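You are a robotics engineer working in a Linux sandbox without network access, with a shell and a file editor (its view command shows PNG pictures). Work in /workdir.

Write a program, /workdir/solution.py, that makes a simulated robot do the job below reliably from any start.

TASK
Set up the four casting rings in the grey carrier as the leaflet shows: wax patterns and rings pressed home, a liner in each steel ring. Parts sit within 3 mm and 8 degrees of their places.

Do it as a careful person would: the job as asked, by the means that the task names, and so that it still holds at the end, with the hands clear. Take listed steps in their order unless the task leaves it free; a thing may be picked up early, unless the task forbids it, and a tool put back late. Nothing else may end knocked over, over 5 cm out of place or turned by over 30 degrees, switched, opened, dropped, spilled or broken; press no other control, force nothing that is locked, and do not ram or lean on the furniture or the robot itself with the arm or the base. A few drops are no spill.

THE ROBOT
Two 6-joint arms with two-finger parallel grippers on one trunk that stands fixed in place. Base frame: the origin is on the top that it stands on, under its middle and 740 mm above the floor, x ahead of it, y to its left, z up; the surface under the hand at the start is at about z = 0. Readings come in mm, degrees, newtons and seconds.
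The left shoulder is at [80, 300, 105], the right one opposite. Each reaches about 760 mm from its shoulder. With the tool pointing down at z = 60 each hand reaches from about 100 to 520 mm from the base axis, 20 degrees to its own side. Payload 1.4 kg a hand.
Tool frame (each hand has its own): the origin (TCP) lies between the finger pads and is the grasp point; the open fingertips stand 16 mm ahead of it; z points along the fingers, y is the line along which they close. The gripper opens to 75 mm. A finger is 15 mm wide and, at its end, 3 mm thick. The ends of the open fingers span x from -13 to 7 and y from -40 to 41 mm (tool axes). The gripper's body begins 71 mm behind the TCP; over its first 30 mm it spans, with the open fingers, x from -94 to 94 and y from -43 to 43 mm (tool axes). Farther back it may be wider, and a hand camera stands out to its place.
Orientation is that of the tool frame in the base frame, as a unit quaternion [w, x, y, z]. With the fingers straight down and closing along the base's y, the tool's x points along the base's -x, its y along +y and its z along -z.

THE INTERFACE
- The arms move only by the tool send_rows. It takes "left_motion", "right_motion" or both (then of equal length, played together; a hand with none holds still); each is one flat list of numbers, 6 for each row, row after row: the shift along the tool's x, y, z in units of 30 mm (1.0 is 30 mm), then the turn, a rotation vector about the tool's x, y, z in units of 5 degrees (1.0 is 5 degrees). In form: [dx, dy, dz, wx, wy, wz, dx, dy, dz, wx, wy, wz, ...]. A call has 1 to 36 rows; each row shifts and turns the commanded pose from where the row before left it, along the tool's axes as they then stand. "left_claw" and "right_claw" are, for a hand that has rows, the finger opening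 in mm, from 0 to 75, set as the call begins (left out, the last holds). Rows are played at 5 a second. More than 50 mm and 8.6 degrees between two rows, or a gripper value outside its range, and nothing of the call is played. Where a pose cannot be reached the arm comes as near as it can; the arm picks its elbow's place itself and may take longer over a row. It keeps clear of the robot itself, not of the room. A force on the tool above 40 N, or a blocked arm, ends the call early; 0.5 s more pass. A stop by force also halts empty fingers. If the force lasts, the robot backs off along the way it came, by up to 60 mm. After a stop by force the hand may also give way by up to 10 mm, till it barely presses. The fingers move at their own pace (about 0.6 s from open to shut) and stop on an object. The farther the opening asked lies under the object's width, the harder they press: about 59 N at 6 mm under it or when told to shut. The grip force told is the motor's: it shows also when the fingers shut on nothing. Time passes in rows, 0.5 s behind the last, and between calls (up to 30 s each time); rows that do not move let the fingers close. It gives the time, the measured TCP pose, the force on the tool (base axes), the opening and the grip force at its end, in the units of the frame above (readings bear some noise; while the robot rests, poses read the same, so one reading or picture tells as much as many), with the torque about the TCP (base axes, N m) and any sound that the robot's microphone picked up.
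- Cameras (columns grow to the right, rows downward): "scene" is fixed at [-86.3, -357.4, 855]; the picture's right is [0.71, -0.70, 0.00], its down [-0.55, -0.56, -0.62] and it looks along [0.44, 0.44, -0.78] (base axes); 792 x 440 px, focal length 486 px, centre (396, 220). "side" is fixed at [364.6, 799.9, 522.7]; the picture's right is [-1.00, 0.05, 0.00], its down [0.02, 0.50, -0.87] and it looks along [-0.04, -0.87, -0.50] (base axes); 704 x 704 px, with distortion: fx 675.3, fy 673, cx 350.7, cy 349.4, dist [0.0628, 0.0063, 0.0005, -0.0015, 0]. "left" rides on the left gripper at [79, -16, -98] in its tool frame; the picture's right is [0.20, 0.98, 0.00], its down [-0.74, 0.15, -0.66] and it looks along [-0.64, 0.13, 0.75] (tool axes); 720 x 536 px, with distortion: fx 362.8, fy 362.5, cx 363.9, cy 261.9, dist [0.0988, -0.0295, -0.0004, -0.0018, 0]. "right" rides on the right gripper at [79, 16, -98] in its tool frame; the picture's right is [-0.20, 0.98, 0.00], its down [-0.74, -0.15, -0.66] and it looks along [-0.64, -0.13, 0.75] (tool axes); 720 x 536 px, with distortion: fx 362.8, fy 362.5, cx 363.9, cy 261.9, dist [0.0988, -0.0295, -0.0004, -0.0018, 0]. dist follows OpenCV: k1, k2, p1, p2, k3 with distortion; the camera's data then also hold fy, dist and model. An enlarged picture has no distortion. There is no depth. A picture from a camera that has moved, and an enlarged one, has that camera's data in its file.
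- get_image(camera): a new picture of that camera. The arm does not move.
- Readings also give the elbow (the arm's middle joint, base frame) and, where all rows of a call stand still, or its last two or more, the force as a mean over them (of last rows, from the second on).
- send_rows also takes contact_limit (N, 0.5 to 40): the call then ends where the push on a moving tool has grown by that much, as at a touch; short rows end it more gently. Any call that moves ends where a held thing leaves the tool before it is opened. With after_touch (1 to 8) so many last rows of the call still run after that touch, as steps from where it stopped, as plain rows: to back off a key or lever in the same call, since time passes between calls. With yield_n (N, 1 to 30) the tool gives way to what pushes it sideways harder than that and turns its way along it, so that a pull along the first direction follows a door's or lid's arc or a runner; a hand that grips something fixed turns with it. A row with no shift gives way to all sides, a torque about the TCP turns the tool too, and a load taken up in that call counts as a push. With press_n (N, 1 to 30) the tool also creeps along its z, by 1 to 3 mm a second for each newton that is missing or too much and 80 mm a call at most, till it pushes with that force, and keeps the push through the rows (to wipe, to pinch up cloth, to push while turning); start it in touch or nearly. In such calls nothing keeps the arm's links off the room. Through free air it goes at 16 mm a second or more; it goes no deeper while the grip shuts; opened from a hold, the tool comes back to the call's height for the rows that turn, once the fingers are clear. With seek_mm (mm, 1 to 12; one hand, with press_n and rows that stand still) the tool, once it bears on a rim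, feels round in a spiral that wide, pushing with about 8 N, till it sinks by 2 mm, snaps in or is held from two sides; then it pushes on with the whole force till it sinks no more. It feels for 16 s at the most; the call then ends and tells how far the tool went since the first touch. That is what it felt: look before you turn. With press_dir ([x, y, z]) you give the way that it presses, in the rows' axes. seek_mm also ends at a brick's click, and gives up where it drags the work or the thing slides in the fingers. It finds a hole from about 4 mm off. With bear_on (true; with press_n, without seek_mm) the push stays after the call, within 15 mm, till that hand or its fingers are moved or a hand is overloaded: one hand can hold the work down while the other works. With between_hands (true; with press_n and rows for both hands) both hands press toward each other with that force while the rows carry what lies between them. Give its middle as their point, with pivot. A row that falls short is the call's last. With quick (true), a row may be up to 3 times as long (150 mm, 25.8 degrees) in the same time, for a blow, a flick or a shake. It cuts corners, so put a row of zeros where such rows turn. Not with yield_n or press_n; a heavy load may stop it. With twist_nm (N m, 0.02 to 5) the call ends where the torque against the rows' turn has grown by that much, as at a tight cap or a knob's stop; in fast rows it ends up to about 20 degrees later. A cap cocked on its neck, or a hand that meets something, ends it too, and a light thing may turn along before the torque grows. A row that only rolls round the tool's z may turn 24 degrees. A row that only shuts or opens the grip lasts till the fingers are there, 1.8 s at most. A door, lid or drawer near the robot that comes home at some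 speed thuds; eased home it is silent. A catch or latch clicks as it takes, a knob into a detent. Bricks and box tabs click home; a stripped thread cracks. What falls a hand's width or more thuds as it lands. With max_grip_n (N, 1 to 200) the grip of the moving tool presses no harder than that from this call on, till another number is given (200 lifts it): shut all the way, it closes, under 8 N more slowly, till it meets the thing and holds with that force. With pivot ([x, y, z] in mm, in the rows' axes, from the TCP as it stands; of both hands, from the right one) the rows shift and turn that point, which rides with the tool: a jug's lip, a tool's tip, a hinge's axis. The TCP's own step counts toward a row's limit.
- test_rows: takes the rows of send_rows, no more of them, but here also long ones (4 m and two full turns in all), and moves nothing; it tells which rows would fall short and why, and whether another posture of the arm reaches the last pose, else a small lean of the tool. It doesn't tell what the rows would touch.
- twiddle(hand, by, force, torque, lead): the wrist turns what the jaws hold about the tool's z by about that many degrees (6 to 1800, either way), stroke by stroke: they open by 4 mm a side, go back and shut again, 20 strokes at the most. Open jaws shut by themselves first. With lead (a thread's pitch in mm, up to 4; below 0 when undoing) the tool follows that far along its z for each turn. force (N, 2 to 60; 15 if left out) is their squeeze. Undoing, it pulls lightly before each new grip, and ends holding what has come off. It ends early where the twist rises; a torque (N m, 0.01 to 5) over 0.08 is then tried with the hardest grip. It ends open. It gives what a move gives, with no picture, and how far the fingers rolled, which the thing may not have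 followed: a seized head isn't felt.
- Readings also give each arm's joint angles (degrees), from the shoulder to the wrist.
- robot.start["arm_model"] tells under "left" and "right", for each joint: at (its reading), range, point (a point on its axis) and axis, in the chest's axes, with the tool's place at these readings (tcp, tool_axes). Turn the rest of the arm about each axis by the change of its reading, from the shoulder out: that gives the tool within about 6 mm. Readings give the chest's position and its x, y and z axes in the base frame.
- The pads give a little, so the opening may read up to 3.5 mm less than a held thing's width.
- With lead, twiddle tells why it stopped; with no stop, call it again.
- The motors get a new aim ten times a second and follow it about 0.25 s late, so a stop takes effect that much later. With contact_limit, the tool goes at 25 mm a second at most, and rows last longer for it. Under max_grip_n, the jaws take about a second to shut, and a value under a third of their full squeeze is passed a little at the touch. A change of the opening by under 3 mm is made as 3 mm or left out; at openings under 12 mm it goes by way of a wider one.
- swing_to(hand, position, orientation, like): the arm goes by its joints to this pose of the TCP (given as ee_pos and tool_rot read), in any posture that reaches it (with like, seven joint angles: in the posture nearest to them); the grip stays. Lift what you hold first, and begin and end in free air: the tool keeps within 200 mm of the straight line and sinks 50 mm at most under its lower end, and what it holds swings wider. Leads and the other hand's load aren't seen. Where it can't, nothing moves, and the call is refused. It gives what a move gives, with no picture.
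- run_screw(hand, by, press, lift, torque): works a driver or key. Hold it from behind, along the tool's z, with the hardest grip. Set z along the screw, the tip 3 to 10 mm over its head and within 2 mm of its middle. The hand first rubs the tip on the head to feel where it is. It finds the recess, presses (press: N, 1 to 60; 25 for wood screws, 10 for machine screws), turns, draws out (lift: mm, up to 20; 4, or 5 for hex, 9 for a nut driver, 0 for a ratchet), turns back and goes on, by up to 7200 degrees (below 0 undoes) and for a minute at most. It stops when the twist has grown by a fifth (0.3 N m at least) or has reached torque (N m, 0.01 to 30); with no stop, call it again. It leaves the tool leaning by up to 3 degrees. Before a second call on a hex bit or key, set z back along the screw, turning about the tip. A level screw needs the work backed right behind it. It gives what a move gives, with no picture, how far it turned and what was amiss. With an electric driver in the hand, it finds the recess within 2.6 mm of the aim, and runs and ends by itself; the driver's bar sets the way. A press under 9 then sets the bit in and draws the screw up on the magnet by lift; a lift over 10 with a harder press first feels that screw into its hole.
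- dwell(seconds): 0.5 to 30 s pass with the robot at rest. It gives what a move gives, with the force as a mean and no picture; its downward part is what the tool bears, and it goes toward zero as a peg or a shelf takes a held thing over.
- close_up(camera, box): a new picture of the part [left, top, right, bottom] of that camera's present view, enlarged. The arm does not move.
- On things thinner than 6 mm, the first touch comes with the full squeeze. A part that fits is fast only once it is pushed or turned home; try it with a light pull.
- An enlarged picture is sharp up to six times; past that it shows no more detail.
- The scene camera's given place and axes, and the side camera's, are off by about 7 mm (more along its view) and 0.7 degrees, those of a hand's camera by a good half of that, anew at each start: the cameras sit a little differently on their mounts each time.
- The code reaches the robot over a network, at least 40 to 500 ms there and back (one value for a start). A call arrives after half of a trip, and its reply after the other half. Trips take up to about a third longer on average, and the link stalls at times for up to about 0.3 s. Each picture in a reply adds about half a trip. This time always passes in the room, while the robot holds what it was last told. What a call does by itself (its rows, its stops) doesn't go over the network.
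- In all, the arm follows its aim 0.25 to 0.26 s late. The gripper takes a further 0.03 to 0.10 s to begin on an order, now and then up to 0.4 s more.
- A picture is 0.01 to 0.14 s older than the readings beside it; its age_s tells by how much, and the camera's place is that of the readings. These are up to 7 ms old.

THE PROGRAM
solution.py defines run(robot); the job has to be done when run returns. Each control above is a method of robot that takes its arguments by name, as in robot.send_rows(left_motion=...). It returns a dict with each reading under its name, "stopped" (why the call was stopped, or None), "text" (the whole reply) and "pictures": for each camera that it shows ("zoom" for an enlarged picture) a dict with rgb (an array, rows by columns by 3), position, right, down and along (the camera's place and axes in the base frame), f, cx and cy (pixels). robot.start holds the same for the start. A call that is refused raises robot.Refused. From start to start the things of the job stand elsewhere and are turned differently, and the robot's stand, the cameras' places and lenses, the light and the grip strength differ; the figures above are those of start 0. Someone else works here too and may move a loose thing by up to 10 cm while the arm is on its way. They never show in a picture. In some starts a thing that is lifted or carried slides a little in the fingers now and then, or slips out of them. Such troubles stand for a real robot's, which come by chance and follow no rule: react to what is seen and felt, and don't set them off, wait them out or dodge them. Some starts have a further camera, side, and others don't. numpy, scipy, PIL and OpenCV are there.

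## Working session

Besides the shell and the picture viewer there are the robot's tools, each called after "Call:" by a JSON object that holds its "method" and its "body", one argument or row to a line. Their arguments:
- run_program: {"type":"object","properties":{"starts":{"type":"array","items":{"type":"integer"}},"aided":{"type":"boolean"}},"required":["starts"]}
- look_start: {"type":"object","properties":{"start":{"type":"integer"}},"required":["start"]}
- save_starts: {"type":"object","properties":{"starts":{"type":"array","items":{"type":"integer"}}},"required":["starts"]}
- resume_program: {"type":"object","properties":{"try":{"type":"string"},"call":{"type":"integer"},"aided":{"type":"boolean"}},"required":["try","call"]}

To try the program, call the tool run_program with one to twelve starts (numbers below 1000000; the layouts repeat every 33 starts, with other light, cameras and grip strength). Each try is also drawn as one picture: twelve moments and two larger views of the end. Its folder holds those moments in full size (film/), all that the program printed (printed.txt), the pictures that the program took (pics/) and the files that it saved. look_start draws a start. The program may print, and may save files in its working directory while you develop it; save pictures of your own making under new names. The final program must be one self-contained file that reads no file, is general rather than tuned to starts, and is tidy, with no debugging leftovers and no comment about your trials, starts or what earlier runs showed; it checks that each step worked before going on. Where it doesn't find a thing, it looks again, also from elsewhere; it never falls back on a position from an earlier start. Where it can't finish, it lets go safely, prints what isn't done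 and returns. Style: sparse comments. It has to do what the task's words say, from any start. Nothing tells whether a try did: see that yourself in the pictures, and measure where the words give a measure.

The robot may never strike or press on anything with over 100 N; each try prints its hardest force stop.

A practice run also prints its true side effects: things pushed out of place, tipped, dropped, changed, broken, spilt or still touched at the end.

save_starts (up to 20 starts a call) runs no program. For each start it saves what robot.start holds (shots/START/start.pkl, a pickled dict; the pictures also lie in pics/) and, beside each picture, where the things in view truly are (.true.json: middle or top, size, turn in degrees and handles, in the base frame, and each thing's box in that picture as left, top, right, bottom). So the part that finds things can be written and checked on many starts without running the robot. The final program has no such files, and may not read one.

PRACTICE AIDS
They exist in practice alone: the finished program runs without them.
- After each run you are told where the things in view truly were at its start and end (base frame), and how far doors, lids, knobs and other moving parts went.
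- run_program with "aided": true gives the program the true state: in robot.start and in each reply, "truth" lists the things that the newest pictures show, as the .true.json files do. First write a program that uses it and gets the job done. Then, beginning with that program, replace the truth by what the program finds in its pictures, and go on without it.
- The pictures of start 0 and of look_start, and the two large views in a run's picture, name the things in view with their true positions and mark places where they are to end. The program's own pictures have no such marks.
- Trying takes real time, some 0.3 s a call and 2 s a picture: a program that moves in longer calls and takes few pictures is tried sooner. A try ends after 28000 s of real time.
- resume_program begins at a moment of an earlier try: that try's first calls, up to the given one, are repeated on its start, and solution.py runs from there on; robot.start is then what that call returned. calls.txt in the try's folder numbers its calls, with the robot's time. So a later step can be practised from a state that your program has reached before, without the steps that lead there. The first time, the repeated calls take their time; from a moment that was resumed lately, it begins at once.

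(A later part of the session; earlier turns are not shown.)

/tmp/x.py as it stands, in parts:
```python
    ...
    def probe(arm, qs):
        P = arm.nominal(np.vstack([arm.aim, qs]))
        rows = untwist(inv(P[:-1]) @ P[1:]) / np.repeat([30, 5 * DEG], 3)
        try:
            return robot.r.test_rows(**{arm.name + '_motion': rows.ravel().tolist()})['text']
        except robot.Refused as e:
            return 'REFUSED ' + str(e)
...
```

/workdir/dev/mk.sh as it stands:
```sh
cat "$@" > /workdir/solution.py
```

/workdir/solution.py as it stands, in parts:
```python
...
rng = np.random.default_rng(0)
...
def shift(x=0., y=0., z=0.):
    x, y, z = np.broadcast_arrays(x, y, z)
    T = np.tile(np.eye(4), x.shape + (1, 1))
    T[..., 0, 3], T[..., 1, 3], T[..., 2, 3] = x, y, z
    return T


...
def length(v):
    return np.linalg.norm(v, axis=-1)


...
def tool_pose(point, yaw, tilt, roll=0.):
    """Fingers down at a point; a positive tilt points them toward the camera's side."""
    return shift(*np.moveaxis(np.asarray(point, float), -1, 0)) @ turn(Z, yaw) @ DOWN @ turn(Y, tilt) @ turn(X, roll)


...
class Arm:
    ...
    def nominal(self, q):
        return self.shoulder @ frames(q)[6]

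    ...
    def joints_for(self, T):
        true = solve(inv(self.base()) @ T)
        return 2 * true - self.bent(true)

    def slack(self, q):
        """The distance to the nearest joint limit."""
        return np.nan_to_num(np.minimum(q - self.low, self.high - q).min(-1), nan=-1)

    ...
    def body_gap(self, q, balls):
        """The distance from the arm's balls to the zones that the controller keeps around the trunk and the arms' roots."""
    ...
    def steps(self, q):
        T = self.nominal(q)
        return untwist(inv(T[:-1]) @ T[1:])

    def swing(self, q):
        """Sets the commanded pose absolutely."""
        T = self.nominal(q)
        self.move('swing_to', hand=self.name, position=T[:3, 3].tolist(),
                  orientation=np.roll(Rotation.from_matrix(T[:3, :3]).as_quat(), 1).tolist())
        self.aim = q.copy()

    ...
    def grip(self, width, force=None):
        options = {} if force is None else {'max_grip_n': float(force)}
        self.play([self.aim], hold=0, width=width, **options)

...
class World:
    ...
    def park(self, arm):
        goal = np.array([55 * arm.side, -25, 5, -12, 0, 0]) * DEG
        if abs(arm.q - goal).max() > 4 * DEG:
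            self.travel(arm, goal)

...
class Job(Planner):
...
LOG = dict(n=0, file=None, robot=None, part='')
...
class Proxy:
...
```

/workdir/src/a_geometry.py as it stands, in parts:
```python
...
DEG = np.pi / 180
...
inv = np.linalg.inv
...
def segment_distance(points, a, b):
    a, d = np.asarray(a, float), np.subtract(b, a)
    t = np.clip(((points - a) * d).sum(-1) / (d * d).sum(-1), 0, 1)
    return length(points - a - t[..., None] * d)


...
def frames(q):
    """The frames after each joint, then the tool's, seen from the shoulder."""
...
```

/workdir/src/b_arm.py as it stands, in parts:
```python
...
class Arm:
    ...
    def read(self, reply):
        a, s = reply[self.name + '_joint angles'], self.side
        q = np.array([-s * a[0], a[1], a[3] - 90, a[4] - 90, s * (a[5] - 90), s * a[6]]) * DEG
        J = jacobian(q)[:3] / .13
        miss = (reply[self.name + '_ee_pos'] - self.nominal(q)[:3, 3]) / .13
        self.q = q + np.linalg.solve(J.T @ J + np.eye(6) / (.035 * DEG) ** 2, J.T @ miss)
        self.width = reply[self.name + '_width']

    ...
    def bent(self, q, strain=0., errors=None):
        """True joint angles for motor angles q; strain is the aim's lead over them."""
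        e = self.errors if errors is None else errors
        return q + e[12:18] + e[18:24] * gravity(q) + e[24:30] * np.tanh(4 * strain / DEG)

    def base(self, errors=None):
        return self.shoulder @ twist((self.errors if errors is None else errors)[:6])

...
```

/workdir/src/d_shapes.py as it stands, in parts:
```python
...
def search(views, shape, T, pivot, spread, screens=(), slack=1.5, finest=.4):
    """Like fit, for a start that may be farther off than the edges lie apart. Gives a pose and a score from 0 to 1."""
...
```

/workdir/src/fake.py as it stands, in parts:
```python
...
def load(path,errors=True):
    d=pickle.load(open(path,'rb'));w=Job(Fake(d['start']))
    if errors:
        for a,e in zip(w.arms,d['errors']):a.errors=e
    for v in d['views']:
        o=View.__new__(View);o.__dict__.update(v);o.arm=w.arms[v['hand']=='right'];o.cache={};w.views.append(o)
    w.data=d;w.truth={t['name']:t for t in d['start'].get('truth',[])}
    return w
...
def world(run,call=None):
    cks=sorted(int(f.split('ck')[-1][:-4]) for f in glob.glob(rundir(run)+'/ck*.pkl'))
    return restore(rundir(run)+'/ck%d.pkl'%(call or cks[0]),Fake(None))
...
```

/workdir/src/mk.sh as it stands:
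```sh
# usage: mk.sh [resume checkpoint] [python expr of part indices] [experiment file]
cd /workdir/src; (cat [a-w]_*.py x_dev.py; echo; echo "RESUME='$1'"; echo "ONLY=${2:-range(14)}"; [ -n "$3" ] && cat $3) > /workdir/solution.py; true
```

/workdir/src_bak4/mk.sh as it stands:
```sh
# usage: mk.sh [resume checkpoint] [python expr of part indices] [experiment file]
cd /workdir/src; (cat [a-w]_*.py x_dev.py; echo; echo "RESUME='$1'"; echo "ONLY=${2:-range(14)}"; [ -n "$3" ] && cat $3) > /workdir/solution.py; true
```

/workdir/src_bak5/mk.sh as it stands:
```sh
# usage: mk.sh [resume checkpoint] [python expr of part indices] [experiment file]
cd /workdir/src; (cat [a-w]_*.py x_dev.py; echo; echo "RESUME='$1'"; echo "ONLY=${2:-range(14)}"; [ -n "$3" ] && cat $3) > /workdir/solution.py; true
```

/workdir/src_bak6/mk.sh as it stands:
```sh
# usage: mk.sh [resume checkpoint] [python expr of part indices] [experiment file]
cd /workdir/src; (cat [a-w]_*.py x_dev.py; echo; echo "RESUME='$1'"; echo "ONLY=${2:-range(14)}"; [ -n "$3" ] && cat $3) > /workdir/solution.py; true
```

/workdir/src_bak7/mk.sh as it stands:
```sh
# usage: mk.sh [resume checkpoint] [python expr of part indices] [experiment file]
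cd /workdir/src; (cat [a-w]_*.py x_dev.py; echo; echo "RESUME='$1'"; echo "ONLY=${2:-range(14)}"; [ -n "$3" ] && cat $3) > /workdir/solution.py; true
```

View /workdir/m1.png

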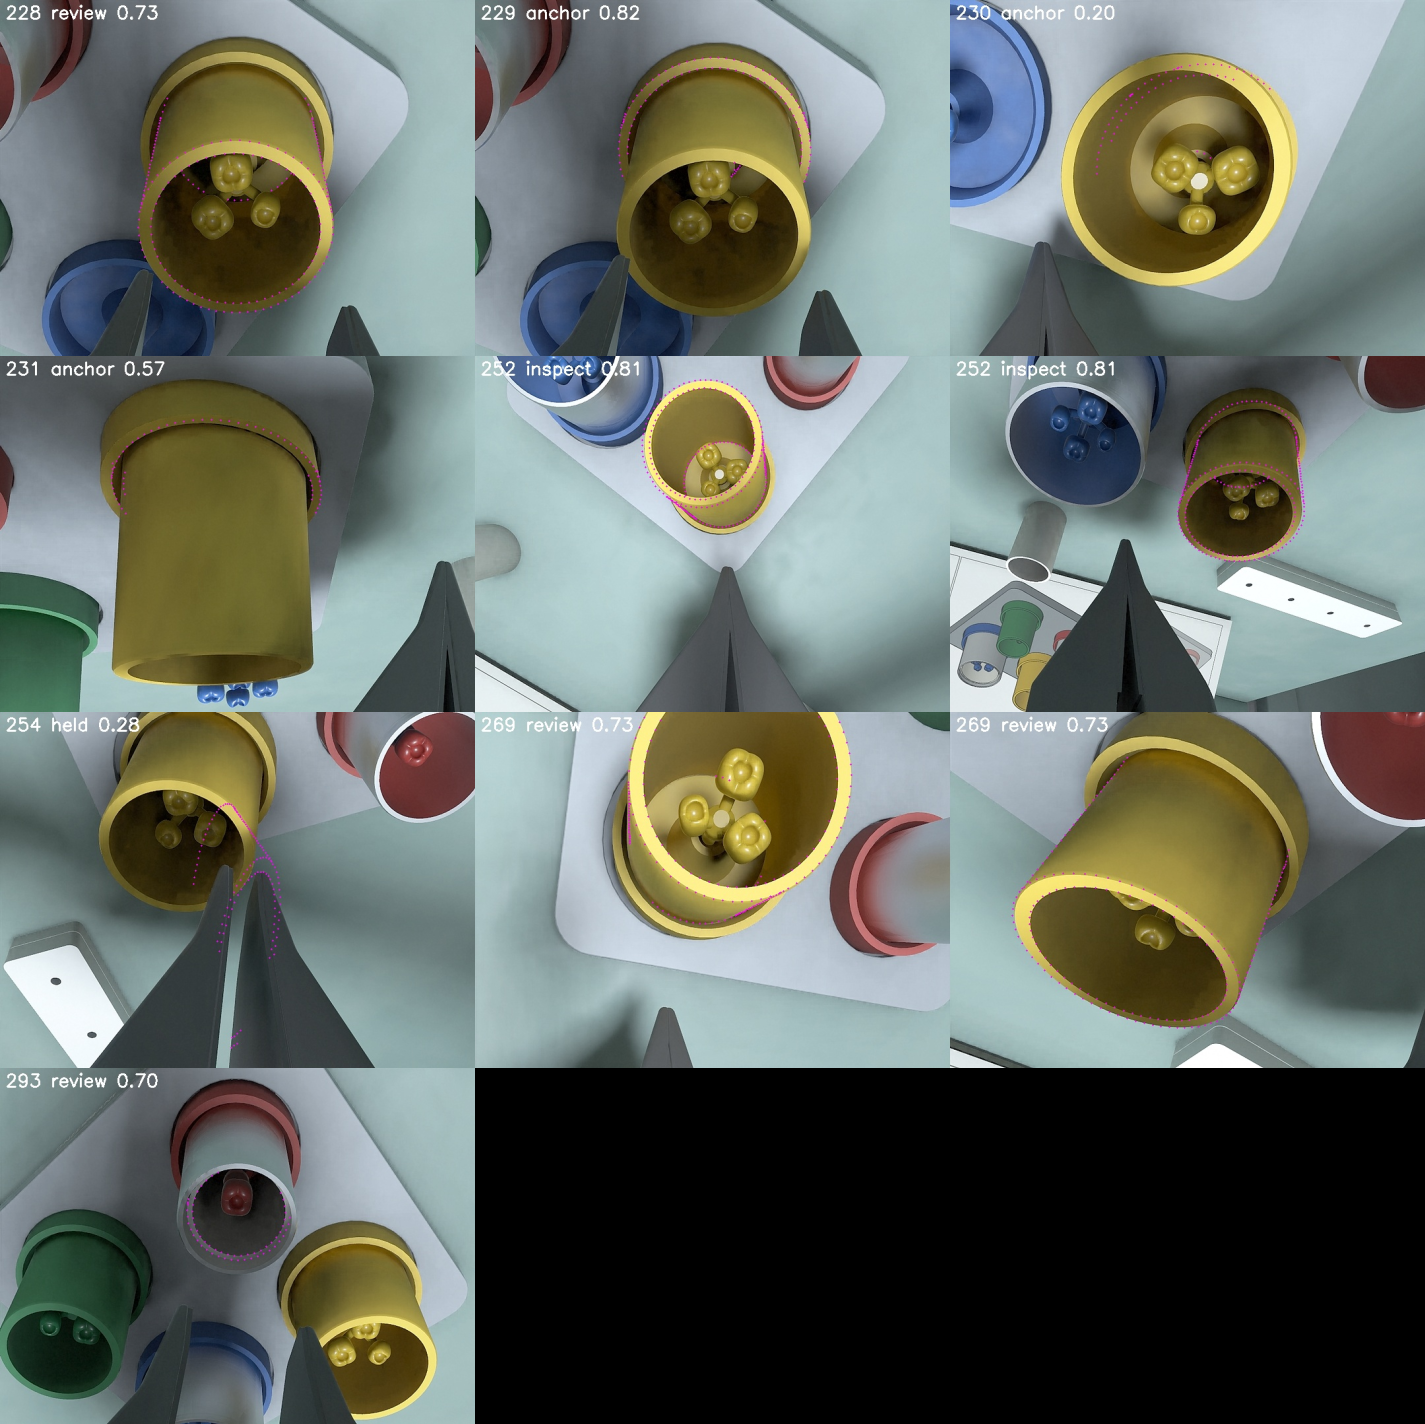

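```bash
cd /workdir; awk '/===== yellow wax/{f=1} /===== small steel/{f=0} f' runs/037_start41/log.txt | grep -vE 'anchor|held|off hover' | cut -c1-330 | head -70; echo; awk '/===== green wax/{f=1} /===== yellow wax/{f=0} f' runs/037_start45/log.txt | grep -vE 'anchor|held|off hover' | cut -c1-400 | head -20
```

```text
[576] ===== yellow wax pattern t=1234 cpu=254 rss=493
[582] #126 inspect share 0.72 [ 75.6 169.7   5.9] 76.65 0.19
[582] plan yellow wax pattern worth 3.2 left tilt 15 roll 0 True Grip(height=32, girth=21.858, opening=39.858000000000004) 0
[587] #127 pregrasp share 0.68
[588] refused left hand would fall short: row 1, 2, 3, 4, 5 (row 1: the arm would meet the robot's body; short by 11.0 mm and 2.0 degrees; no clear posture reaches the last pose from here) [-57.8 -17.9  46.6 -17.3 -14.2  48.4] [-57.6 -13.1  55.  -30.5 -13.1  46.6]
[588] SETBACK yellow wax pattern the arm cannot go there
[593] ===== yellow wax pattern t=1259 cpu=260 rss=493
[601] #128 inspect share 0.70 [ 76.2 168.2   5.1] 76.53 -0.64
[601] plan yellow wax pattern worth 2.1 right tilt 45 roll 0 True Grip(height=32, girth=21.858, opening=39.858000000000004) 0
[608] refused right hand would fall short: row 8 (row 8: the arm would meet the robot's body; short by 9.0 mm and 2.0 degrees; no clear posture reaches the last pose from here; it does with the tool turned by [20.0 [ 53.4  35.1 -29.6  -8.   37.3  75. ] [ 78.   48.6 -37.3  -7.3  45.8  92.1]
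[609] refused right hand would fall short: row 8 (row 8: the arm would meet the robot's body; short by 9.0 mm and 2.0 degrees; no clear posture reaches the last pose from here; it does with the tool turned by [20.0 [ 53.4  35.1 -29.6  -8.   37.3  75. ] [ 78.   48.6 -37.3  -7.3  45.8  92.1]
[610] refused right hand would fall short: row 8 (row 8: the arm would meet the robot's body; short by 9.0 mm and 2.0 degrees; no clear posture reaches the last pose from here; it does with the tool turned by [20.0 [ 53.4  35.1 -29.6  -8.   37.3  75. ] [ 78.   48.6 -37.3  -7.3  45.8  92.1]
[610] SETBACK yellow wax pattern the arm cannot go there
[614] ===== blue wax pattern t=1291 cpu=266 rss=493
[622] #129 inspect share 0.55 [166.7 169.8   7.7] 71.74 0.73
[622] plan blue wax pattern worth 14.8 left tilt 15 roll 0 False Grip(height=32, girth=24.322000000000003, opening=42.322) 0
[627] #130 pregrasp share 0.66
[631] grasp miss True [ 0.8  1.2 -0.4 -0.6  0.2 -0.2] 0.56
[633] width 22.7 24.32
[635] fitting 15.0 tilt 56
[641] witness [-110.9 -183.2   89.4] 0.03
[649] lowered -0.25 [-0.1  0.1 -7.1]
[651] seen at [-0.1  0.3 -7.3] 0.06
[659] #141 review share 0.64 [-0.2  0.5  1.7] 0.14 [62.6 63.7]
[670] touch -0.98 [ 0.1  0.6 -0.5]
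[671]    force [-1.1  0.9  6.1] [0.2 0.6 1.3]
[673]    force [ 0.   1.3 14.3] [ 0.1 -0.2  0.4]
[675] !! send_rows None ['heard: snap']
[675]    force [-1.9  2.4 21.1] [-0.  -0.2 -1.4]
[680] ===== yellow wax pattern t=1408 cpu=281 rss=493
[686] #143 inspect share 0.65 [ 75.7 169.5   6.7] 76.15 0.84
[686] plan yellow wax pattern worth 1.4 left tilt 30 roll 0 True Grip(height=32, girth=21.858, opening=39.858000000000004) 0
[689] #144 pregrasp share 0.63
[690] refused left hand would fall short: row 1, 2, 3, 4, 5 (row 1: the arm would meet the robot's body; short by 10.0 mm and 2.0 degrees; no clear posture reaches the last pose from here) [-49.4  -3.9  44.  -14.5 -21.6  35.1] [-49.5   2.5  50.6 -27.7 -20.7  36.3]
[690] SETBACK yellow wax pattern the arm cannot go there
[695] ===== yellow wax pattern t=1436 cpu=291 rss=493
[701] #145 inspect share 0.71 [ 75.  169.1   7.6] 75.81 1.71
[701] plan yellow wax pattern worth -3.4 right tilt 45 roll 0 True Grip(height=32, girth=21.858, opening=39.858000000000004) 0
[706] refused right hand would fall short: row 7 (row 7: the arm would meet the robot's body; short by 10.0 mm and 2.0 degrees; no clear posture reaches the last pose from here; it does with the tool turned by [20. [ 56.4  37.1 -31.2  -7.5  38.6  77.5] [ 78.2  49.  -38.1  -6.8  45.8  92.3]
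[707] refused right hand would fall short: row 7 (row 7: the arm would meet the robot's body; short by 10.0 mm and 2.0 degrees; no clear posture reaches the last pose from here; it does with the tool turned by [20. [ 56.4  37.1 -31.2  -7.5  38.6  77.5] [ 78.2  49.  -38.1  -6.8  45.8  92.3]
[708] refused right hand would fall short: row 7 (row 7: the arm would meet the robot's body; short by 10.0 mm and 2.0 degrees; no clear posture reaches the last pose from here; it does with the tool turned by [20. [ 56.4  37.1 -31.2  -7.5  38.6  77.5] [ 78.2  49.  -38.1  -6.8  45.8  92.3]
[708] SETBACK yellow wax pattern the arm cannot go there
[712] ===== yellow wax pattern t=1470 cpu=300 rss=493
[720] #146 inspect share 0.75 [ 75.4 169.6   5.4] 76.98 -0.21
[720] plan yellow wax pattern worth -18.1 left tilt 21 roll 14 True Grip(height=32, girth=21.858, opening=39.858000000000004) 0
[723] #147 pregrasp share 0.69
[724] refused left hand would fall short: row 1, 2, 3, 4, 5 (row 1: the arm would meet the robot's body; short by 4.0 mm and 0.0 degrees; no clear posture reaches the last pose from here) [-92.7 -18.4  41.   -7.   15.4  87.9] [-92.  -14.2  50.1 -22.   14.4  85.8]
[724] SETBACK yellow wax pattern the arm cannot go there
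[728] ===== yellow wax pattern t=1498 cpu=306 rss=493
[734] #148 inspect share 0.67 [ 74.8 169.3   7.5] 75.52 1.49
[734] plan yellow wax pattern worth -11.4 left tilt 30 roll 0 True Grip(height=18.5, girth=8, opening=17) 0
[737] #149 pregrasp share 0.56
[745] grasp miss True [ 1.6  0.5 -0.4 -0.7  0.3  0.9] 1.12
[747] width 6.8 8
[756] set down 0.41
[765] #150 inspect share 0.73 [240.3 322.9   6.7] 75.07 0.57
[765] plan yellow wax pattern worth 19.6 left tilt 15 roll 0 False Grip(height=32, girth=21.858, opening=39.858000000000004) 0
[768] #151 pregrasp share 0.63
[774] grasp miss True [ 0.5 -0.2 -0.7 -0.  -0.1 -2.5] 0.81
[776] width 21.3 21.86
[778] fitting 15.0 tilt 60
[784] witness [ -22.3 -203.5   59.5] 0.09
[800] lowered -1.16 [-1.1 -0.2 -8. ]
[802] seen at [-0.7  0.2 -7.6] 1.8
[810] #168 review share 0.66 [-0.7 -0.2  2.7] 1.05 [46.6 66.2]
[818] touch -1.09 [-0.6  2.  -0.6]
[819]    force [0.  0.1 6.3] [-0.9 -0.2  1.3]
[821] !! send_rows None ['heard: snap']
[821]    force [ 1.7 -0.8 14.7] [-0.8  0.7 -0.9]

[450] ===== green wax pattern t=981 cpu=199 rss=506
[458] #109 inspect share 0.68 [ 354.9 -118.5    4. ] 86.02 -0.04
[458] plan green wax pattern worth 9.7 right tilt 15 roll 0 True Grip(height=32, girth=19.548000000000002, opening=37.548) 0
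[461] #110 pregrasp share 0.68
[466] grasp miss True [ 1.1  0.8 -0.3  0.2 -1.   1.4] 0.53
[468] width 19.3 19.55
[475] set down -0.47
[486] #111 inspect share 0.77 [248.6 108.7   5.2] 85.8 1.32
[486] #112 neighbour share 0.05 [207.1 114.8   9.6] 64.89
[486] plan green wax pattern worth 14.8 left tilt 38 roll 0 False Grip(height=32, girth=19.548000000000002, opening=37.548) 0
[489] #113 pregrasp share 0.58
[497] short ["left hand out of reach, approached as far as the arm can: row 1 (row 1: the arm would meet the robot's body; short by 16.0 mm and 4.0 degrees)", "left joints allow a turn about the tool's z of: [0.0, -100.0]"] [-50.1 -26.   64.8 -74.9  10.4  17.3] [-49.1 -23.9  65.3 -72.4   9.2  14.7]
[500] SETBACK green wax pattern the arm fell short
[502] ===== green wax pattern t=1048 cpu=215 rss=506
[508] #114 inspect share 0.64 [250.3 109.7   3.4] 86.01 -0.65
[508] #115 neighbour share 0.02 [206.8 115.8   6.7] 75.31
[508] plan green wax pattern worth 15.0 left tilt 0 roll 0 True Grip(height=32, girth=19.548000000000002, opening=37.548) 0
[511] #116 pregrasp share 0.62
[515] grasp miss True [-0.  -0.5  0.2 -0.4  0.  -3.9] -0.17
[517] width 19.3 19.55
```

```bash
cd /workdir; for s in 142 157; do awk '/===== yellow wax/{f=1} /===== blue wax/{f=0} /===== small steel/{f=0} f' runs/037_start$s/log.txt | grep -vE 'held|off hover' | cut -c1-170 | head -75; echo; done
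```

```text
[467] ===== yellow wax pattern t=1069 cpu=226 rss=492
[473] #116 inspect share 0.58 [252.6 399.1   7.2] 78.74 0.46
[473] plan yellow wax pattern worth 19.2 left tilt 30 roll 0 False Grip(height=32, girth=21.858, opening=39.858000000000004) 0
[476] #117 pregrasp share 0.53
[481] grasp miss True [ 1.3  0.  -2.4  0.5  0.8  0.7] 2.83
[483] width 21.0 21.86
[485] fitting 15.0 tilt 47
[493] witness [ 130.3 -174.5   97.5] 0.2
[494] #118 anchor share 0.87 [-1.1  0.7  0.1]
[495] #119 anchor share 0.89 [ 4.5  4.1 -4. ]
[498] #121 anchor share 0.85 [-2.   1.  -0.5]
[499] #122 anchor share 0.85 [6.7 8.  4.9]
[501] #124 anchor share 0.84 [-1.1  0.7  0.6]
[502] #125 anchor share 0.83 [6.9 7.9 4.9]
[503] lowered -0.56 [-1.1  0.9 -7.4]
[504] #127 anchor share 0.76 [-1.3  1.1  0.4]
[505] #128 anchor share 0.81 [6.5 8.2 5. ]
[505] seen at [-0.2  0.4 -7.2] 2.27
[515] #130 anchor share 0.84 [-2.   0.8 -0.2]
[515] #131 review share 0.59 [-0.2  0.8  2.5] 0.77 [42.4 58.7 28.6]
[518] #132 anchor share 0.86 [-0.7  0.  -0.8]
[524] touch -1.34 [-0.   1.1 -0.8]
[525]    force [0.7 1.3 6.1] [1.9 0.6 1.5]
[527]    force [-0.5  1.  14.9] [2.5 0.5 0.3]
[529]    force [-1.1  0.6 23.9] [ 2.2 -0.3  1.3]
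[531]    force [ 0.9  1.3 30.3] [ 0.5  0.3 -2.6]
[539] #133 anchor share 0.90 [-1.8  0.   0.2]
[542] #134 anchor share 0.82 [-1.8  0.5 -0.6]
[542] #135 review share 0.56 [-0.8  0.5  0.2] 6.47 [34.3 56.1 26. ]
[542] SETBACK yellow wax pattern it did not go home
[547] ===== yellow wax pattern t=1202 cpu=247 rss=492
[606] carrier [281.6 180.8] 0.79
[606] carrier [281.6 180.5] 0.78
[606] found [('large steel ring', array([ 56.2, 119.4,  27. ]), 2)]
[609] #136 anchor share 0.89 [-2.4 -0.3  0.5]
[612] #137 anchor share 0.86 [-1.6 -0.9  0.2]
[612] #138 review share 0.52 [-0.2 -0.1 -0.3] 5.44 [42.3 51.7 19.3]
[615] #139 anchor share 0.85 [-1.9  0.   0.1]
[621] touch -0.13 [-0.2 -0.5  0.4]
[622]    force [ 0.7 -0.3  7.7] [ 3.2 -2.   0.3]
[624]    force [ 3.4 -1.2 18.3] [ 3.7 -1.4  1.1]
[626]    force [ 2.2 -1.3 25.1] [ 2.5 -0.7 -0. ]
[628]    force [ 4.1 -0.6 32.4] [ 1.8 -1.1 -2.9]
[636] #140 anchor share 0.90 [-1.5 -0.6 -0.2]
[639] #141 anchor share 0.84 [-1.4 -0.9 -0.5]
[639] #142 review share 0.53 [-0.2  0.3  0.1] 5.55 [41.5 52.6 16.1]
[639] SETBACK yellow wax pattern it did not go home
[741] ===== yellow wax pattern t=1541 cpu=322 rss=506
[744] #176 anchor share 0.84 [-2.6 -0.6 -0.9]
[747] #177 anchor share 0.84 [-2.8 -1.  -0.4]
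[747] #178 review share 0.57 [-0.9 -0.1 -0.1] 6.67 [41.  57.4 35.3]
[752] #179 anchor share 0.86 [-0.9 -1.2 -0.9]
[761] !! send_rows None ['heard: snap']
[761] touch 0.3 [-1.3  0.6  0.8]

[580] ===== yellow wax pattern t=1173 cpu=253 rss=507
[586] #124 inspect share 0.69 [128.4 672.    5. ] 76.82 -0.64
[586] plan yellow wax pattern worth 14.5 left tilt 15 roll 0 False Grip(height=32, girth=21.858, opening=39.858000000000004) 0
[589] #125 pregrasp share 0.61
[596] grasp miss True [ 1.6  0.6 -0.2  0.1 -0.2  1.5] 0.58
[598] width 21.2 21.86
[600] fitting 14.94 tilt 62
[606] witness [  18.9 -320.5   99. ] -0.74
[607] #126 anchor share 0.87 [ 0.2  0.8 -0.9]
[608] #127 anchor share 0.89 [-3.5  4.   0.5]
[611] #129 anchor share 0.87 [-0.3  0.6 -1. ]
[612] #130 anchor share 0.87 [-3.4  4.1  0.5]
[617] #132 anchor share 0.84 [-0.2  1.2 -0.4]
[618] #133 anchor share 0.87 [-3.7  4.2  0.5]
[620] #135 anchor share 0.85 [-0.2  1.2 -0.5]
[621] #136 anchor share 0.87 [-3.7  4.   0.4]
[622] lowered -0.22 [-1.7  0.6 -7. ]
[623] #138 anchor share 0.71 [-1.3  1.9 -0.2]
[624] #139 anchor share 0.85 [-4.2  4.1  0.5]
[624] seen at [-0.2 -0.1 -7.3] 0.9
[634] #141 anchor share 0.85 [-0.6  1.5 -0.3]
[634] #142 review share 0.64 [-0.1 -0.1  1.4] 0.82 [63.6 62.8]
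[637] #143 anchor share 0.87 [ 0.7  1.7 -0.1]
[645] touch -0.55 [-0.1 -0.1 -0. ]
[646]    force [ 0.7 -0.9  2. ] [ 3.3  0.8 -2.9]
[648]    force [ 0.5 -0.5 10.9] [ 3.   0.8 -4.3]
[656] #144 anchor share 0.89 [-0.2  1.4 -0.3]
[659] #145 anchor share 0.86 [0.3 2.1 0.4]
[659] #146 review share 0.60 [-0.  -0.   1.4] 0.25 [60.1 60.4 58.6]
[659] SETBACK yellow wax pattern it did not go home
[664] ===== yellow wax pattern t=1293 cpu=274 rss=507
[667] #147 anchor share 0.91 [-0.4  1.8 -0. ]
[670] #148 anchor share 0.86 [0.2 2.5 0.5]
[670] #149 review share 0.60 [ 0.1 -0.5  1.3] 1.27 [59.2 59.8 29.8]
[673] #150 anchor share 0.85 [ 0.2  2.5 -0.2]
[681] touch -0.66 [-0.6 -0.1 -0.2]
[682]    force [1.9 0.7 8.2] [0.3 1.9 0.4]
[684]    force [-0.4 -0.6 12.7] [ 2.5  4.1 -1. ]
[686]    force [-0.4 -0.1 21.4] [ 2.2  4.9 -0.7]
[688]    force [-1.5 -0.9 27.2] [ 2.1  4.4 -2.7]
[696] #151 anchor share 0.88 [-0.6  2.6  0.1]
[699] #152 anchor share 0.85 [0.6 2.  0.1]
[699] #153 review share 0.56 [-0.3 -0.4 -0. ] 5.97 [39.1 55.5 28.5]
[699] SETBACK yellow wax pattern it did not go home
[807] ===== yellow wax pattern t=1563 cpu=347 rss=507
[810] #186 anchor share 0.89 [-0.9  2.1  0.1]
[813] #187 anchor share 0.86 [0.9 1.6 0.1]
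[813] #188 review share 0.58 [-0.4 -0.2 -0. ] 5.89 [42.7 58.  52.7]
[816] #189 anchor share 0.83 [0.7 2.5 0.1]
[821] touch -0.76 [-0.8 -0.7 -0.3]
[822] !! send_rows None ['heard: snap']
[822]    force [2.3 1.4 8.7] [0.5 2.  0.5]
```

```bash
cd /workdir; cat > t24.py <<'E'
import sys,re,glob,numpy as np,collections
D=collections.defaultdict(list)
for f in sorted(sum([glob.glob('/workdir/runs/%s*/log.txt'%r) for r in sys.argv[1:]],[])):
    part='';cur=None;snap=False
    for l in open(f):
        if '=====' in l: part=re.search('===== (.*) t=',l)[1];snap=False
        elif '] touch' in l: cur=[f.split('start')[1].split('/')[0],[],snap];D[part].append(cur);snap=False
        elif 'force [' in l and cur:
            m=re.findall(r'\[([^\]]*)\]',l)[1:];F,p=[np.array(x.split(),float) for x in m];cur[1].append((F,p));cur[2]=cur[2] or snap;snap=False
        elif 'snap' in l: snap=True
for k,v in D.items():
    print(k,'presses',len(v),'snapped',sum(c[2] for c in v))
    if 'pattern' in k or 'steel' in k:
        for s,fs,ok in v:
            if not ok or 'yellow' in k:print('    ',s,ok,' | '.join('%.0fN (%.0f %.0f %.1f)'%(F[2],*p) for F,p in fs))
E
python3 t24.py 034 035 037
```

```text
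green sprue base presses 2 snapped 0
yellow sprue base presses 6 snapped 0
red wax pattern presses 19 snapped 17
     109 False 9N (3 -3 1.2) | 18N (4 -3 0.6) | 26N (3 -2 -0.4) | 31N (3 -2 -1.7)
     124 False 6N (-1 3 0.8) | 12N (1 3 -0.4) | 23N (0 3 -1.1) | 28N (-1 2 -3.1)
yellow wax pattern presses 21 snapped 17
     67 True 7N (2 -0 1.7) | 14N (1 -1 -0.2)
     68 True 8N (2 -1 1.5) | 16N (2 -0 0.0)
     70 True 7N (-0 1 1.2) | 15N (1 -0 -0.3)
     73 True 5N (2 1 0.1) | 14N (1 1 -0.9)
     76 True 9N (1 -1 0.8)
     91 True 6N (1 2 0.6) | 12N (1 2 -1.4)
     101 True 6N (0 2 0.9) | 15N (0 1 0.5)
     106 True 6N (-1 1 1.2) | 14N (-1 2 -0.8)
     108 True 5N (-1 -0 1.0) | 15N (-1 -0 -1.0)
     124 True 8N (-0 1 1.0) | 14N (-0 1 -0.7)
     88 True 5N (5 0 1.2) | 13N (5 0 0.2)
     142 False 6N (2 1 1.5) | 15N (2 0 0.3) | 24N (2 -0 1.3) | 30N (0 0 -2.6)
     142 False 8N (3 -2 0.3) | 18N (4 -1 1.1) | 25N (2 -1 -0.0) | 32N (2 -1 -2.9)
     142 True 
     157 False 2N (3 1 -2.9) | 11N (3 1 -4.3)
     157 False 8N (0 2 0.4) | 13N (2 4 -1.0) | 21N (2 5 -0.7) | 27N (2 4 -2.7)
     157 True 9N (0 2 0.5)
     41 True 6N (-1 -0 1.3) | 15N (-1 1 -0.9)
     44 True 4N (0 -1 1.0) | 12N (1 -2 -1.4)
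     45 True 6N (-1 -0 1.2) | 18N (-2 -0 -1.3)
     47 True 5N (1 1 2.1) | 13N (0 1 0.2)
blue wax pattern presses 16 snapped 16
green wax pattern presses 19 snapped 17
     109 False 7N (2 -0 1.2) | 13N (6 -2 0.1) | 22N (6 -2 0.5) | 29N (4 -0 -2.7)
     44 False 2N (-1 2 1.2) | 11N (0 1 -0.4)
small steel ring presses 17 snapped 16
     91 False 6N (2 -1 1.4) | 12N (2 7 -1.9) | 10N (4 7 -17.8)
green silicone ring presses 16 snapped 16
yellow silicone ring presses 17 snapped 16
large steel ring presses 15 snapped 14
     142 False 9N (-0 -0 2.4) | 17N (-0 1 2.2)
blue sprue base presses 6 snapped 0
red sprue base presses 5 snapped 0
```

```bash
cd /workdir; cat runs/036_start109/printed.txt | head; cat > t25.py <<'E'
exec(open('/workdir/src/fake.py').read())
import re,os
def terms(arm,q,nominal):
    e=arm.errors
    if nominal: arm.errors=np.zeros_like(e)
    balls=arm.balls(q,40,False);p,r=balls[:,:3],balls[:,3]
    F=frames(arm.bent(q));sh,el=((arm.base()@f)[:3,3] for f in F[1:3])
    near,far=(segment_distance(p,(60,y,0),(60,y,90))-88-r for y in (300*arm.side,-300*arm.side))
    up=segment_distance(p,sh,el)-58-r;mast=segment_distance(p,(0,0,0),(-200,0,700))-45-r;foot=segment_distance(p,(0,0,0),(0,0,60))-68-r
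    out=' '.join('%s %3.0f(%d)'%(n,v.min(),v.argmin()) for n,v in (('near',near[:-10]),('upper',up[:-10]),('far',far[:-3]),('mast',mast[:-3]),('foot',foot[:-3])))+' wrist %.0f'%((inv(F[0])@F[4])[0,3]-40)
    arm.errors=e;return out
if __name__=='__main__':
  for d in sorted(glob.glob('/workdir/runs/03[3-9]*')):
    if not glob.glob(d+'/ck*'):continue
    w=None;last=None
    for l in open(d+'/log.txt'):
        if "robot's body" in l:
            try: a,b=[np.array(x.split(),float)*DEG for x in re.findall(r'\[([^\[\]]*)\]',l)[-2:]]
            except Exception: continue
            if len(a)!=6 or len(b)!=6 or last is not None and abs(last-b).max()<.01:continue
            last=b
            w=w or world(os.path.basename(d));arm=w.arms['right hand' in l]
            print(os.path.basename(d),arm.name,re.search(r'row [\d, ]+',l)[0],re.search(r'short by [\d.]+',l)[0],a/DEG,b/DEG)
            print('     from',terms(arm,a,1));print('     to  ',terms(arm,b,1));print('     true',terms(arm,b,0))
E
python3 t25.py
```

```text
clock: 420.0
left_ee_pos: [233.8, 174.6, 72.8]
left_tool_rot: [0.287, 0.008, 0.957, 0.039]
left_ft_force: [0.8, 0.1, -8.4]
left_torque: [-0.11, -0.08, 0.01]
left_width: 45.1
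left_grip_force: 0.1
left_joint angles: [49.4, -25.1, 0.0, 137.8, 47.1, 117.6, 43.4]
left_elbow: [-0.1, 370.1, 344.1]
right_ee_pos: [175.3, -471.2, 252.5]
033_start43 left row 1  short by 12.0 [-55.9 -51.9  71.6 -51.6  53.6  56. ] [-55.9 -48.3  72.5 -51.6  54.4  50.9]
     from near  15(67) upper  20(67) far 366(77) mast 157(75) foot 131(75) wrist 62
     to   near  -2(75) upper  16(67) far 359(77) mast 168(75) foot 144(75) wrist 65
     true near   7(75) upper  24(67) far 355(77) mast 156(75) foot 131(75) wrist 70
033_start43 left row 1  short by 5.0 [-48.4 -58.6  72.6 -53.4  44.7  51.4] [-49.3 -58.   74.1 -54.2  44.   47.6]
     from near  13(67) upper  18(67) far 382(75) mast 157(75) foot 130(75) wrist 54
     to   near   8(67) upper  13(67) far 389(77) mast 160(75) foot 134(75) wrist 54
     true near  12(67) upper  20(68) far 380(75) mast 150(75) foot 123(75) wrist 58
033_start43 left row 1  short by 4.0 [-51.4 -50.7  69.  -52.1  47.5  49.8] [-51.7 -53.1  71.5 -52.6  48.5  47.4]
     from near  16(75) upper  32(67) far 376(77) mast 160(75) foot 132(75) wrist 68
     to   near   5(75) upper  22(67) far 378(77) mast 165(75) foot 139(75) wrist 62
     true near  13(75) upper  29(67) far 375(77) mast 155(75) foot 127(75) wrist 66
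033_start58 left row 1  short by 9.0 [ 99.6 -10.   58.8 -32.4 -47.4  64.5] [ 98.1  -8.8  59.2 -31.6 -46.9  62.5]
     from near  26(57) upper  41(57) far 487(86) mast 228(84) foot 250(86) wrist 120
     to   near  22(57) upper  37(60) far 490(86) mast 232(84) foot 253(86) wrist 118
     true near  16(57) upper  31(60) far 492(86) mast 232(84) foot 254(86) wrist 114
034_start73 right row 4  short by 11.0 [ 54.2 -20.4  43.8 -10.2  40.9  87.4] [ 55.8 -20.7  54.6 -27.7  40.1  85.2]
     from near  19(75) upper  30(75) far 310(44) mast 107(44) foot  83(16) wrist 120
     to   near  17(63) upper  27(63) far 300(44) mast  94(44) foot  67(44) wrist 116
     true near  16(63) upper  28(63) far 299(44) mast  90(44) foot  63(44) wrist 117
034_start73 right row 4  short by 8.0 [ 58.1 -20.8  42.9 -11.6  37.7  80.1] [ 59.5 -21.3  53.8 -28.8  36.8  79.5]
     from near  18(75) upper  29(75) far 304(44) mast 101(44) foot  83(16) wrist 122
     to   near  20(63) upper  29(63) far 294(44) mast  88(44) foot  60(44) wrist 118
     true near  19(63) upper  30(63) far 294(44) mast  84(44) foot  57(44) wrist 120
034_start73 left row 1  short by 11.0 [-82.2  34.9 -13.1 -35.  -12.4  37.9] [-83.8  38.2 -16.1 -35.9 -11.4  38.4]
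     from near 272(75) upper 152(79) far  12(44) mast  20(75) foot  32(75) wrist 398
     to   near 284(75) upper 152(79) far  -8(44) mast  25(75) foot  31(75) wrist 410
     true near 272(75) upper 152(79) far  -1(44) mast  19(75) foot  17(75) wrist 409
034_start73 right row 1  short by 5.0 [ 62.9 -20.8  52.4 -28.7  33.4  74. ] [ 61.6 -18.3  52.7 -29.5  33.5  75. ]
     from near  18(75) upper  31(63) far 289(44) mast  82(44) foot  55(44) wrist 123
     to   near  20(75) upper  33(63) far 287(44) mast  83(44) foot  53(44) wrist 127
     true near  19(75) upper  34(63) far 287(44) mast  79(44) foot  49(44) wrist 128
034_start73 left row 1  short by 4.0 [-83.5  34.6 -12.7 -35.8 -11.7  39.9] [-83.2  36.  -11.4 -37.1  -9.3  42.1]
     from near 276(75) upper 152(79) far   7(44) mast  17(75) foot  34(75) wrist 397
     to   near 279(75) upper 152(79) far   7(44) mast  20(75) foot  24(75) wrist 399
     true near 267(75) upper 152(79) far  17(44) mast  13(75) foot  10(75) wrist 397
034_start76 left row 33  short by 3.0 [-58.  -48.1  65.5 -61.3  36.8  27.1] [-57.  -46.9  66.8 -63.6  35.1  27.9]
     from near  10(75) upper  26(75) far 366(77) mast 160(75) foot 129(75) wrist 87
     to   near  14(75) upper  32(75) far 363(77) mast 155(75) foot 126(75) wrist 89
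     true near  22(75) upper  40(75) far 354(61) mast 146(75) foot 116(75) wrist 93
035_start88 left row 1, 2, 3, 4  short by 13.0 [ 72.   -7.9  38.3 -12.1  -3.4  26.1] [ 71.2  -3.8  46.4 -26.6  -1.7  25.4]
     from near   6(1) upper  22(13) far 493(86) mast 232(84) foot 255(86) wrist 162
     to   near  12(1) upper  22(75) far 503(86) mast 249(86) foot 265(86) wrist 163
     true near  24(1) upper  27(75) far 505(86) mast 251(86) foot 267(86) wrist 165
035_start88 left row 1, 2, 3, 4, 5  short by 10.0 [ 72.6  -8.3  38.6 -12.2  -2.   27.3] [ 72.   -4.1  46.7 -26.7  -2.8  26.4]
     from near   4(1) upper  21(13) far 491(86) mast 231(84) foot 254(86) wrist 161
     to   near  12(1) upper  25(75) far 502(86) mast 249(86) foot 264(86) wrist 162
     true near  24(1) upper  29(75) far 504(86) mast 250(86) foot 266(86) wrist 164
035_start88 left row 4  short by 9.0 [-57.6 -35.3  52.7 -42.5  21.   30.1] [-57.5 -31.6  63.1 -55.6  20.3  29.5]
     from near   5(75) upper  15(75) far 345(77) mast 151(75) foot 125(75) wrist 111
     to   near  -0(75) upper  21(75) far 326(77) mast 147(75) foot 118(75) wrist 112
     true near   1(75) upper  24(75) far 332(77) mast 146(75) foot 118(75) wrist 113
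037_start41 left row 1, 2, 3, 4, 5  short by 11.0 [-57.8 -17.9  46.6 -17.3 -14.2  48.4] [-57.6 -13.1  55.  -30.5 -13.1  46.6]
     from near  11(31) upper  21(37) far 309(77) mast 108(75) foot  84(12) wrist 128
     to   near   6(37) upper  18(63) far 300(77) mast 108(75) foot  81(36) wrist 128
     true near   7(37) upper  18(63) far 298(77) mast 109(75) foot  81(36) wrist 128
037_start41 right row 8  short by 9.0 [ 53.4  35.1 -29.6  -8.   37.3  75. ] [ 78.   48.6 -37.3  -7.3  45.8  92.1]
     from near 284(75) upper 152(79) far 198(4) mast 194(86) foot 180(5) wrist 385
     to   near 332(63) upper 152(79) far  14(28) mast 101(83) foot  84(17) wrist 425
     true near 336(63) upper 152(79) far  10(28) mast 101(83) foot  88(17) wrist 426
037_start41 left row 1, 2, 3, 4, 5  short by 10.0 [-49.4  -3.9  44.  -14.5 -21.6  35.1] [-49.5   2.5  50.6 -27.7 -20.7  36.3]
     from near  14(25) upper  26(31) far 318(77) mast 114(0) foot  85(12) wrist 156
     to   near  13(31) upper  30(63) far 313(77) mast 111(12) foot  84(30) wrist 155
     true near  12(31) upper  31(63) far 311(77) mast 112(12) foot  85(30) wrist 154
037_start41 right row 7  short by 10.0 [ 56.4  37.1 -31.2  -7.5  38.6  77.5] [ 78.2  49.  -38.1  -6.8  45.8  92.3]
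     from near 292(75) upper 152(79) far 170(4) mast 187(86) foot 166(5) wrist 391
     to   near 333(63) upper 152(79) far  13(28) mast 100(83) foot  84(17) wrist 426
     true near 337(63) upper 152(79) far   9(28) mast 100(83) foot  88(17) wrist 427
037_start41 left row 1, 2, 3, 4, 5  short by 4.0 [-92.7 -18.4  41.   -7.   15.4  87.9] [-92.  -14.2  50.1 -22.   14.4  85.8]
     from near   3(1) upper  15(25) far 266(77) mast  46(77) foot  81(36) wrist 126
     to   near  12(7) upper  25(37) far 246(77) mast  34(77) foot  37(77) wrist 131
     true near  15(7) upper  26(63) far 244(77) mast  30(77) foot  33(77) wrist 131
037_start45 left row 1  short by 16.0 [-50.1 -26.   64.8 -74.9  10.4  17.3] [-49.1 -23.9  65.3 -72.4   9.2  14.7]
     from near  23(75) upper  47(75) far 331(52) mast 149(75) foot 121(75) wrist 136
     to   near   6(75) upper  35(75) far 333(52) mast 159(75) foot 132(75) wrist 135
     true near   9(75) upper  37(75) far 328(52) mast 162(75) foot 134(75) wrist 137
```

```bash
cd /workdir; cat > probe.py <<'E'
def run(robot):
    import re
    robot = LOG['robot'] = Proxy(robot)
    w = Job(robot)
    for arm in w.arms:
        arm.swing(np.r_[arm.q[0], 0, 0, -20 * DEG, 0, arm.q[5]])
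    for arm in w.arms:
        w.park(arm); arm.grip(40)
        arm.errors = np.zeros_like(arm.errors)
    out = []
    for arm, n in zip(w.arms, (1100, 400)):
        gap = lambda q: arm.body_gap(q, arm.balls(q, 40))
        P = rng.uniform([-40, -420, 10], [300, 520, 130], (400000, 3)); P[:, 1] *= arm.side
        Q = arm.joints_for(tool_pose(P, rng.uniform(-np.pi, np.pi, len(P)), rng.uniform(-55, 55, len(P)) * DEG, rng.normal(0, 8, len(P)) * DEG))
        Q = Q[arm.slack(Q) > 3 * DEG][:30000]
        g = np.concatenate([gap(q) for q in np.array_split(Q, 20)])
        Q = Q[(g > -25) & (g < -10)]
        k = 0
        for q in Q:
            S = arm.joints_for(shift(*(rng.normal(size=(60, 3)) * [50, 50, 25] + [30, 0, 20]).T) @ arm.nominal(q))
            S = S[arm.slack(S) > 3 * DEG]
            if not len(S): continue
            S = S[gap(S) > 42]
            if not len(S): continue
            s = S[length(S - q).argmin()]
            mid = np.r_[s[0], 0, 0, -30 * DEG, 0, s[5]]
            path = np.vstack([np.linspace(arm.aim, mid, 6), np.linspace(mid, s, 6)[1:], np.linspace(s, q, 27)[1:]])
            rows = (arm.steps(path) / np.repeat([30, 5 * DEG], 3)).ravel().tolist()
            try:
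                text = robot.test_rows(**{arm.name + '_motion': rows})['text']
            except robot.Refused as e:
                text = 'REFUSED ' + str(e)
            out.append((arm.name, path, [l for l in text.split('\n') if 'short' in l or 'REFUSED' in l]))
            k += 1
            if k == n: break
        pickle.dump(out, open('probe.pkl', 'wb'))
    print(len(out), out[-1][2])
E
sh src/mk.sh "" "" /workdir/probe.py; tail -3 solution.py
```

```text
            if k == n: break
        pickle.dump(out, open('probe.pkl', 'wb'))
    print(len(out), out[-1][2])
```

Call:
{"method": "run_program", "body": {
  "starts": [41]
}}

```text
start 41: the program ran to its end; ended at 791 s after 1508 calls; force stops 0; side effects: none; picture: runs/038_start41/film.png
truly, at the start (base frame, mm): ring carrier middle [318.0, 108.0, 7.0], turned 179.0 degrees; red sprue base middle [310.0, 287.0, 11.0], turned 28.0 degrees; small ring liner middle [488.0, 105.0, 25.0], turned -66.0 degrees; green sprue base middle [141.0, -1.0, 11.0], turned 5.0 degrees; yellow sprue base middle [160.0, 394.0, 11.0], turned -150.0 degrees; blue sprue base middle [302.0, 397.0, 11.0], turned 17.0 degrees; large ring liner middle [332.0, -104.0, 25.0], turned 60.0 degrees; red wax pattern middle [440.0, 152.0, 4.0], turned -25.0 degrees; small steel ring middle [252.0, -77.0, 17.0], turned 92.0 degrees; green wax pattern middle [425.0, 385.0, 4.0], turned -151.0 degrees; green silicone ring middle [434.0, -98.0, 20.0], turned 45.0 degrees; yellow wax pattern middle [73.0, 170.0, 6.0], turned 86.0 degrees; yellow silicone ring middle [158.0, -194.0, 27.0], turned -48.0 degrees; blue wax pattern middle [165.0, 170.0, 7.0], turned 131.0 degrees; large steel ring middle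 [153.0, 78.0, 27.0], turned -111.0 degrees; incisal pin middle [439.0, -337.0, 49.0], turned -90.0 degrees
truly, at the end (base frame, mm): ring carrier middle [318.0, 108.0, 7.0], turned 179.0 degrees; red sprue base middle [310.0, 287.0, 11.0], turned 28.0 degrees; small ring liner middle [488.0, 105.0, 25.0], turned -66.0 degrees; green sprue base middle [141.0, -1.0, 11.0], turned 5.0 degrees; yellow sprue base middle [160.0, 394.0, 11.0], turned -150.0 degrees; blue sprue base middle [302.0, 397.0, 11.0], turned 17.0 degrees; large ring liner middle [332.0, -104.0, 25.0], turned 60.0 degrees; red wax pattern middle [440.0, 152.0, 4.0], turned -25.0 degrees; small steel ring middle [252.0, -77.0, 17.0], turned 92.0 degrees; green wax pattern middle [425.0, 385.0, 4.0], turned -151.0 degrees; green silicone ring middle [434.0, -98.0, 20.0], turned 45.0 degrees; yellow wax pattern middle [73.0, 170.0, 6.0], turned 86.0 degrees; yellow silicone ring middle [158.0, -194.0, 27.0], turned -48.0 degrees; blue wax pattern middle [165.0, 170.0, 7.0], turned 131.0 degrees; large steel ring middle [153.0, 78.0, 27.0], turned -111.0 degrees; black mounting plate middle [249.0, -350.0, 6.0], turned -90.0 degrees
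1500 ["right hand would fall short: row 34, 35, 36 (row 34: the arm would meet the robot's body; short by 4.0 mm and 0.0 degrees; no clear posture reaches the last pose from here; it does with the tool turned by [13.0, 7.0, -2.0] degrees about the base axes)"]
```

```bash
cd /workdir; sh src/mk.sh ""; cp runs/038_start41/probe.pkl dev/probe.pkl; cat > t26.py <<'E'
exec(open('/workdir/t25.py').read().split("if __name__")[0])
import collections
w=world('037_start41')
for a in w.arms:a.errors=np.zeros_like(a.errors)
D=pickle.load(open('/workdir/dev/probe.pkl','rb'));B=[];OK=[];c=collections.Counter()
for name,path,lines in D:
    arm=w.arms[name=='right']
    m=lines and re.search(r'\(row (\d+): ([^;)]*)',lines[0])
    if not m: c['none' if not lines else lines[0][:30]]+=1;OK.append((arm,path[-1]));continue
    k=int(m[1]);c[m[2],k>11]+=1
    if k>11 and 'body' in m[2]:B.append((arm,(path[k]+path[k-1])/2))
print(c)
def vec(arm,q):
    t=terms(arm,q,1);return [float(x) for x in re.findall(r'(-?\d+)\(',t)]+[float(t.split()[-1])],[int(x) for x in re.findall(r'\((\d+)',t)]
if __name__=='__main__':
    V=[vec(*b) for b in B];G=np.array([v[0] for v in V]);I=np.array([v[1]+[0] for v in V])
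    k=G.argmin(1)
    for j,n in enumerate(('near','upper','far','mast','foot','wrist')):
        if (k==j).any():
            print(n,(k==j).sum(),np.percentile(G[k==j,j],[2,10,50,90,98]))
            for lo,hi,nm in ((0,24,'tips'),(24,52,'fing'),(52,64,'body'),(64,69,'motor'),(69,75,'brack'),(75,76,'cam'),(76,99,'limb')):
                s=(k==j)&(I[:,j]>=lo)&(I[:,j]<hi)
                if s.sum()>2:print('    ',nm,s.sum(),np.percentile(G[s,j],[2,10,50,90,98]))
    V=[vec(*b) for b in OK];G=np.array([v[0] for v in V]);print('ok',collections.Counter(G.argmin(1)))
E
python3 t26.py
```

```text
Counter({'none': 779, ("the arm would meet the robot's body", True): 565, ('the arm would meet the other arm', True): 65, ("the arm would meet the robot's body", False): 63, ('the arm would meet the other arm', False): 28})
near 298 [-22.   -19.   -11.    15.    21.06]
     tips 29 [-21.44 -20.    -8.    19.2   22.76]
     fing 142 [-21.   -17.9  -12.    11.    19.54]
     body 90 [-21.22 -19.    -5.5   13.1   20.  ]
     cam 36 [-22.3 -22.  -13.   12.   17.8]
upper 48 [-23.06 -20.   -15.5    5.6   12.3 ]
     cam 48 [-23.06 -20.   -15.5    5.6   12.3 ]
far 38 [-27.68 -15.3   -4.5    9.8   20.52]
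     tips 10 [-21.74 -16.7   -7.5    8.7   13.74]
     fing 14 [-12.48 -10.4   -2.    18.2   21.48]
     body 3 [-0.88 -0.4   2.    6.8   7.76]
     cam 5 [-11.92 -11.6   -8.     0.4    3.28]
     limb 6 [-38.2 -27.   -2.5   6.    6.8]
mast 71 [-27.6 -19.  -10.   -4.    2. ]
     fing 16 [-13.8 -10.5  -5.5   0.5   1.7]
     body 10 [-9.82 -9.1  -6.   -2.5   1.1 ]
     cam 18 [-18.66 -17.3  -12.    -9.7   -7.68]
     limb 24 [-28.54 -25.5  -14.5   -7.3    0.94]
foot 110 [-24.   -21.   -16.    -9.     0.46]
     tips 38 [-25.6  -21.3  -15.   -10.4   -5.74]
     fing 36 [-22.6 -21.  -17.  -14.  -11.1]
     body 9 [-19.   -19.   -13.    -9.8   -9.16]
     cam 17 [-21.   -21.   -16.    -6.2    3.44]
     limb 8 [-26.58 -24.9  -11.5    3.1    7.02]
ok Counter({np.int64(0): 379, np.int64(4): 215, np.int64(1): 104, np.int64(3): 41, np.int64(2): 40})
```

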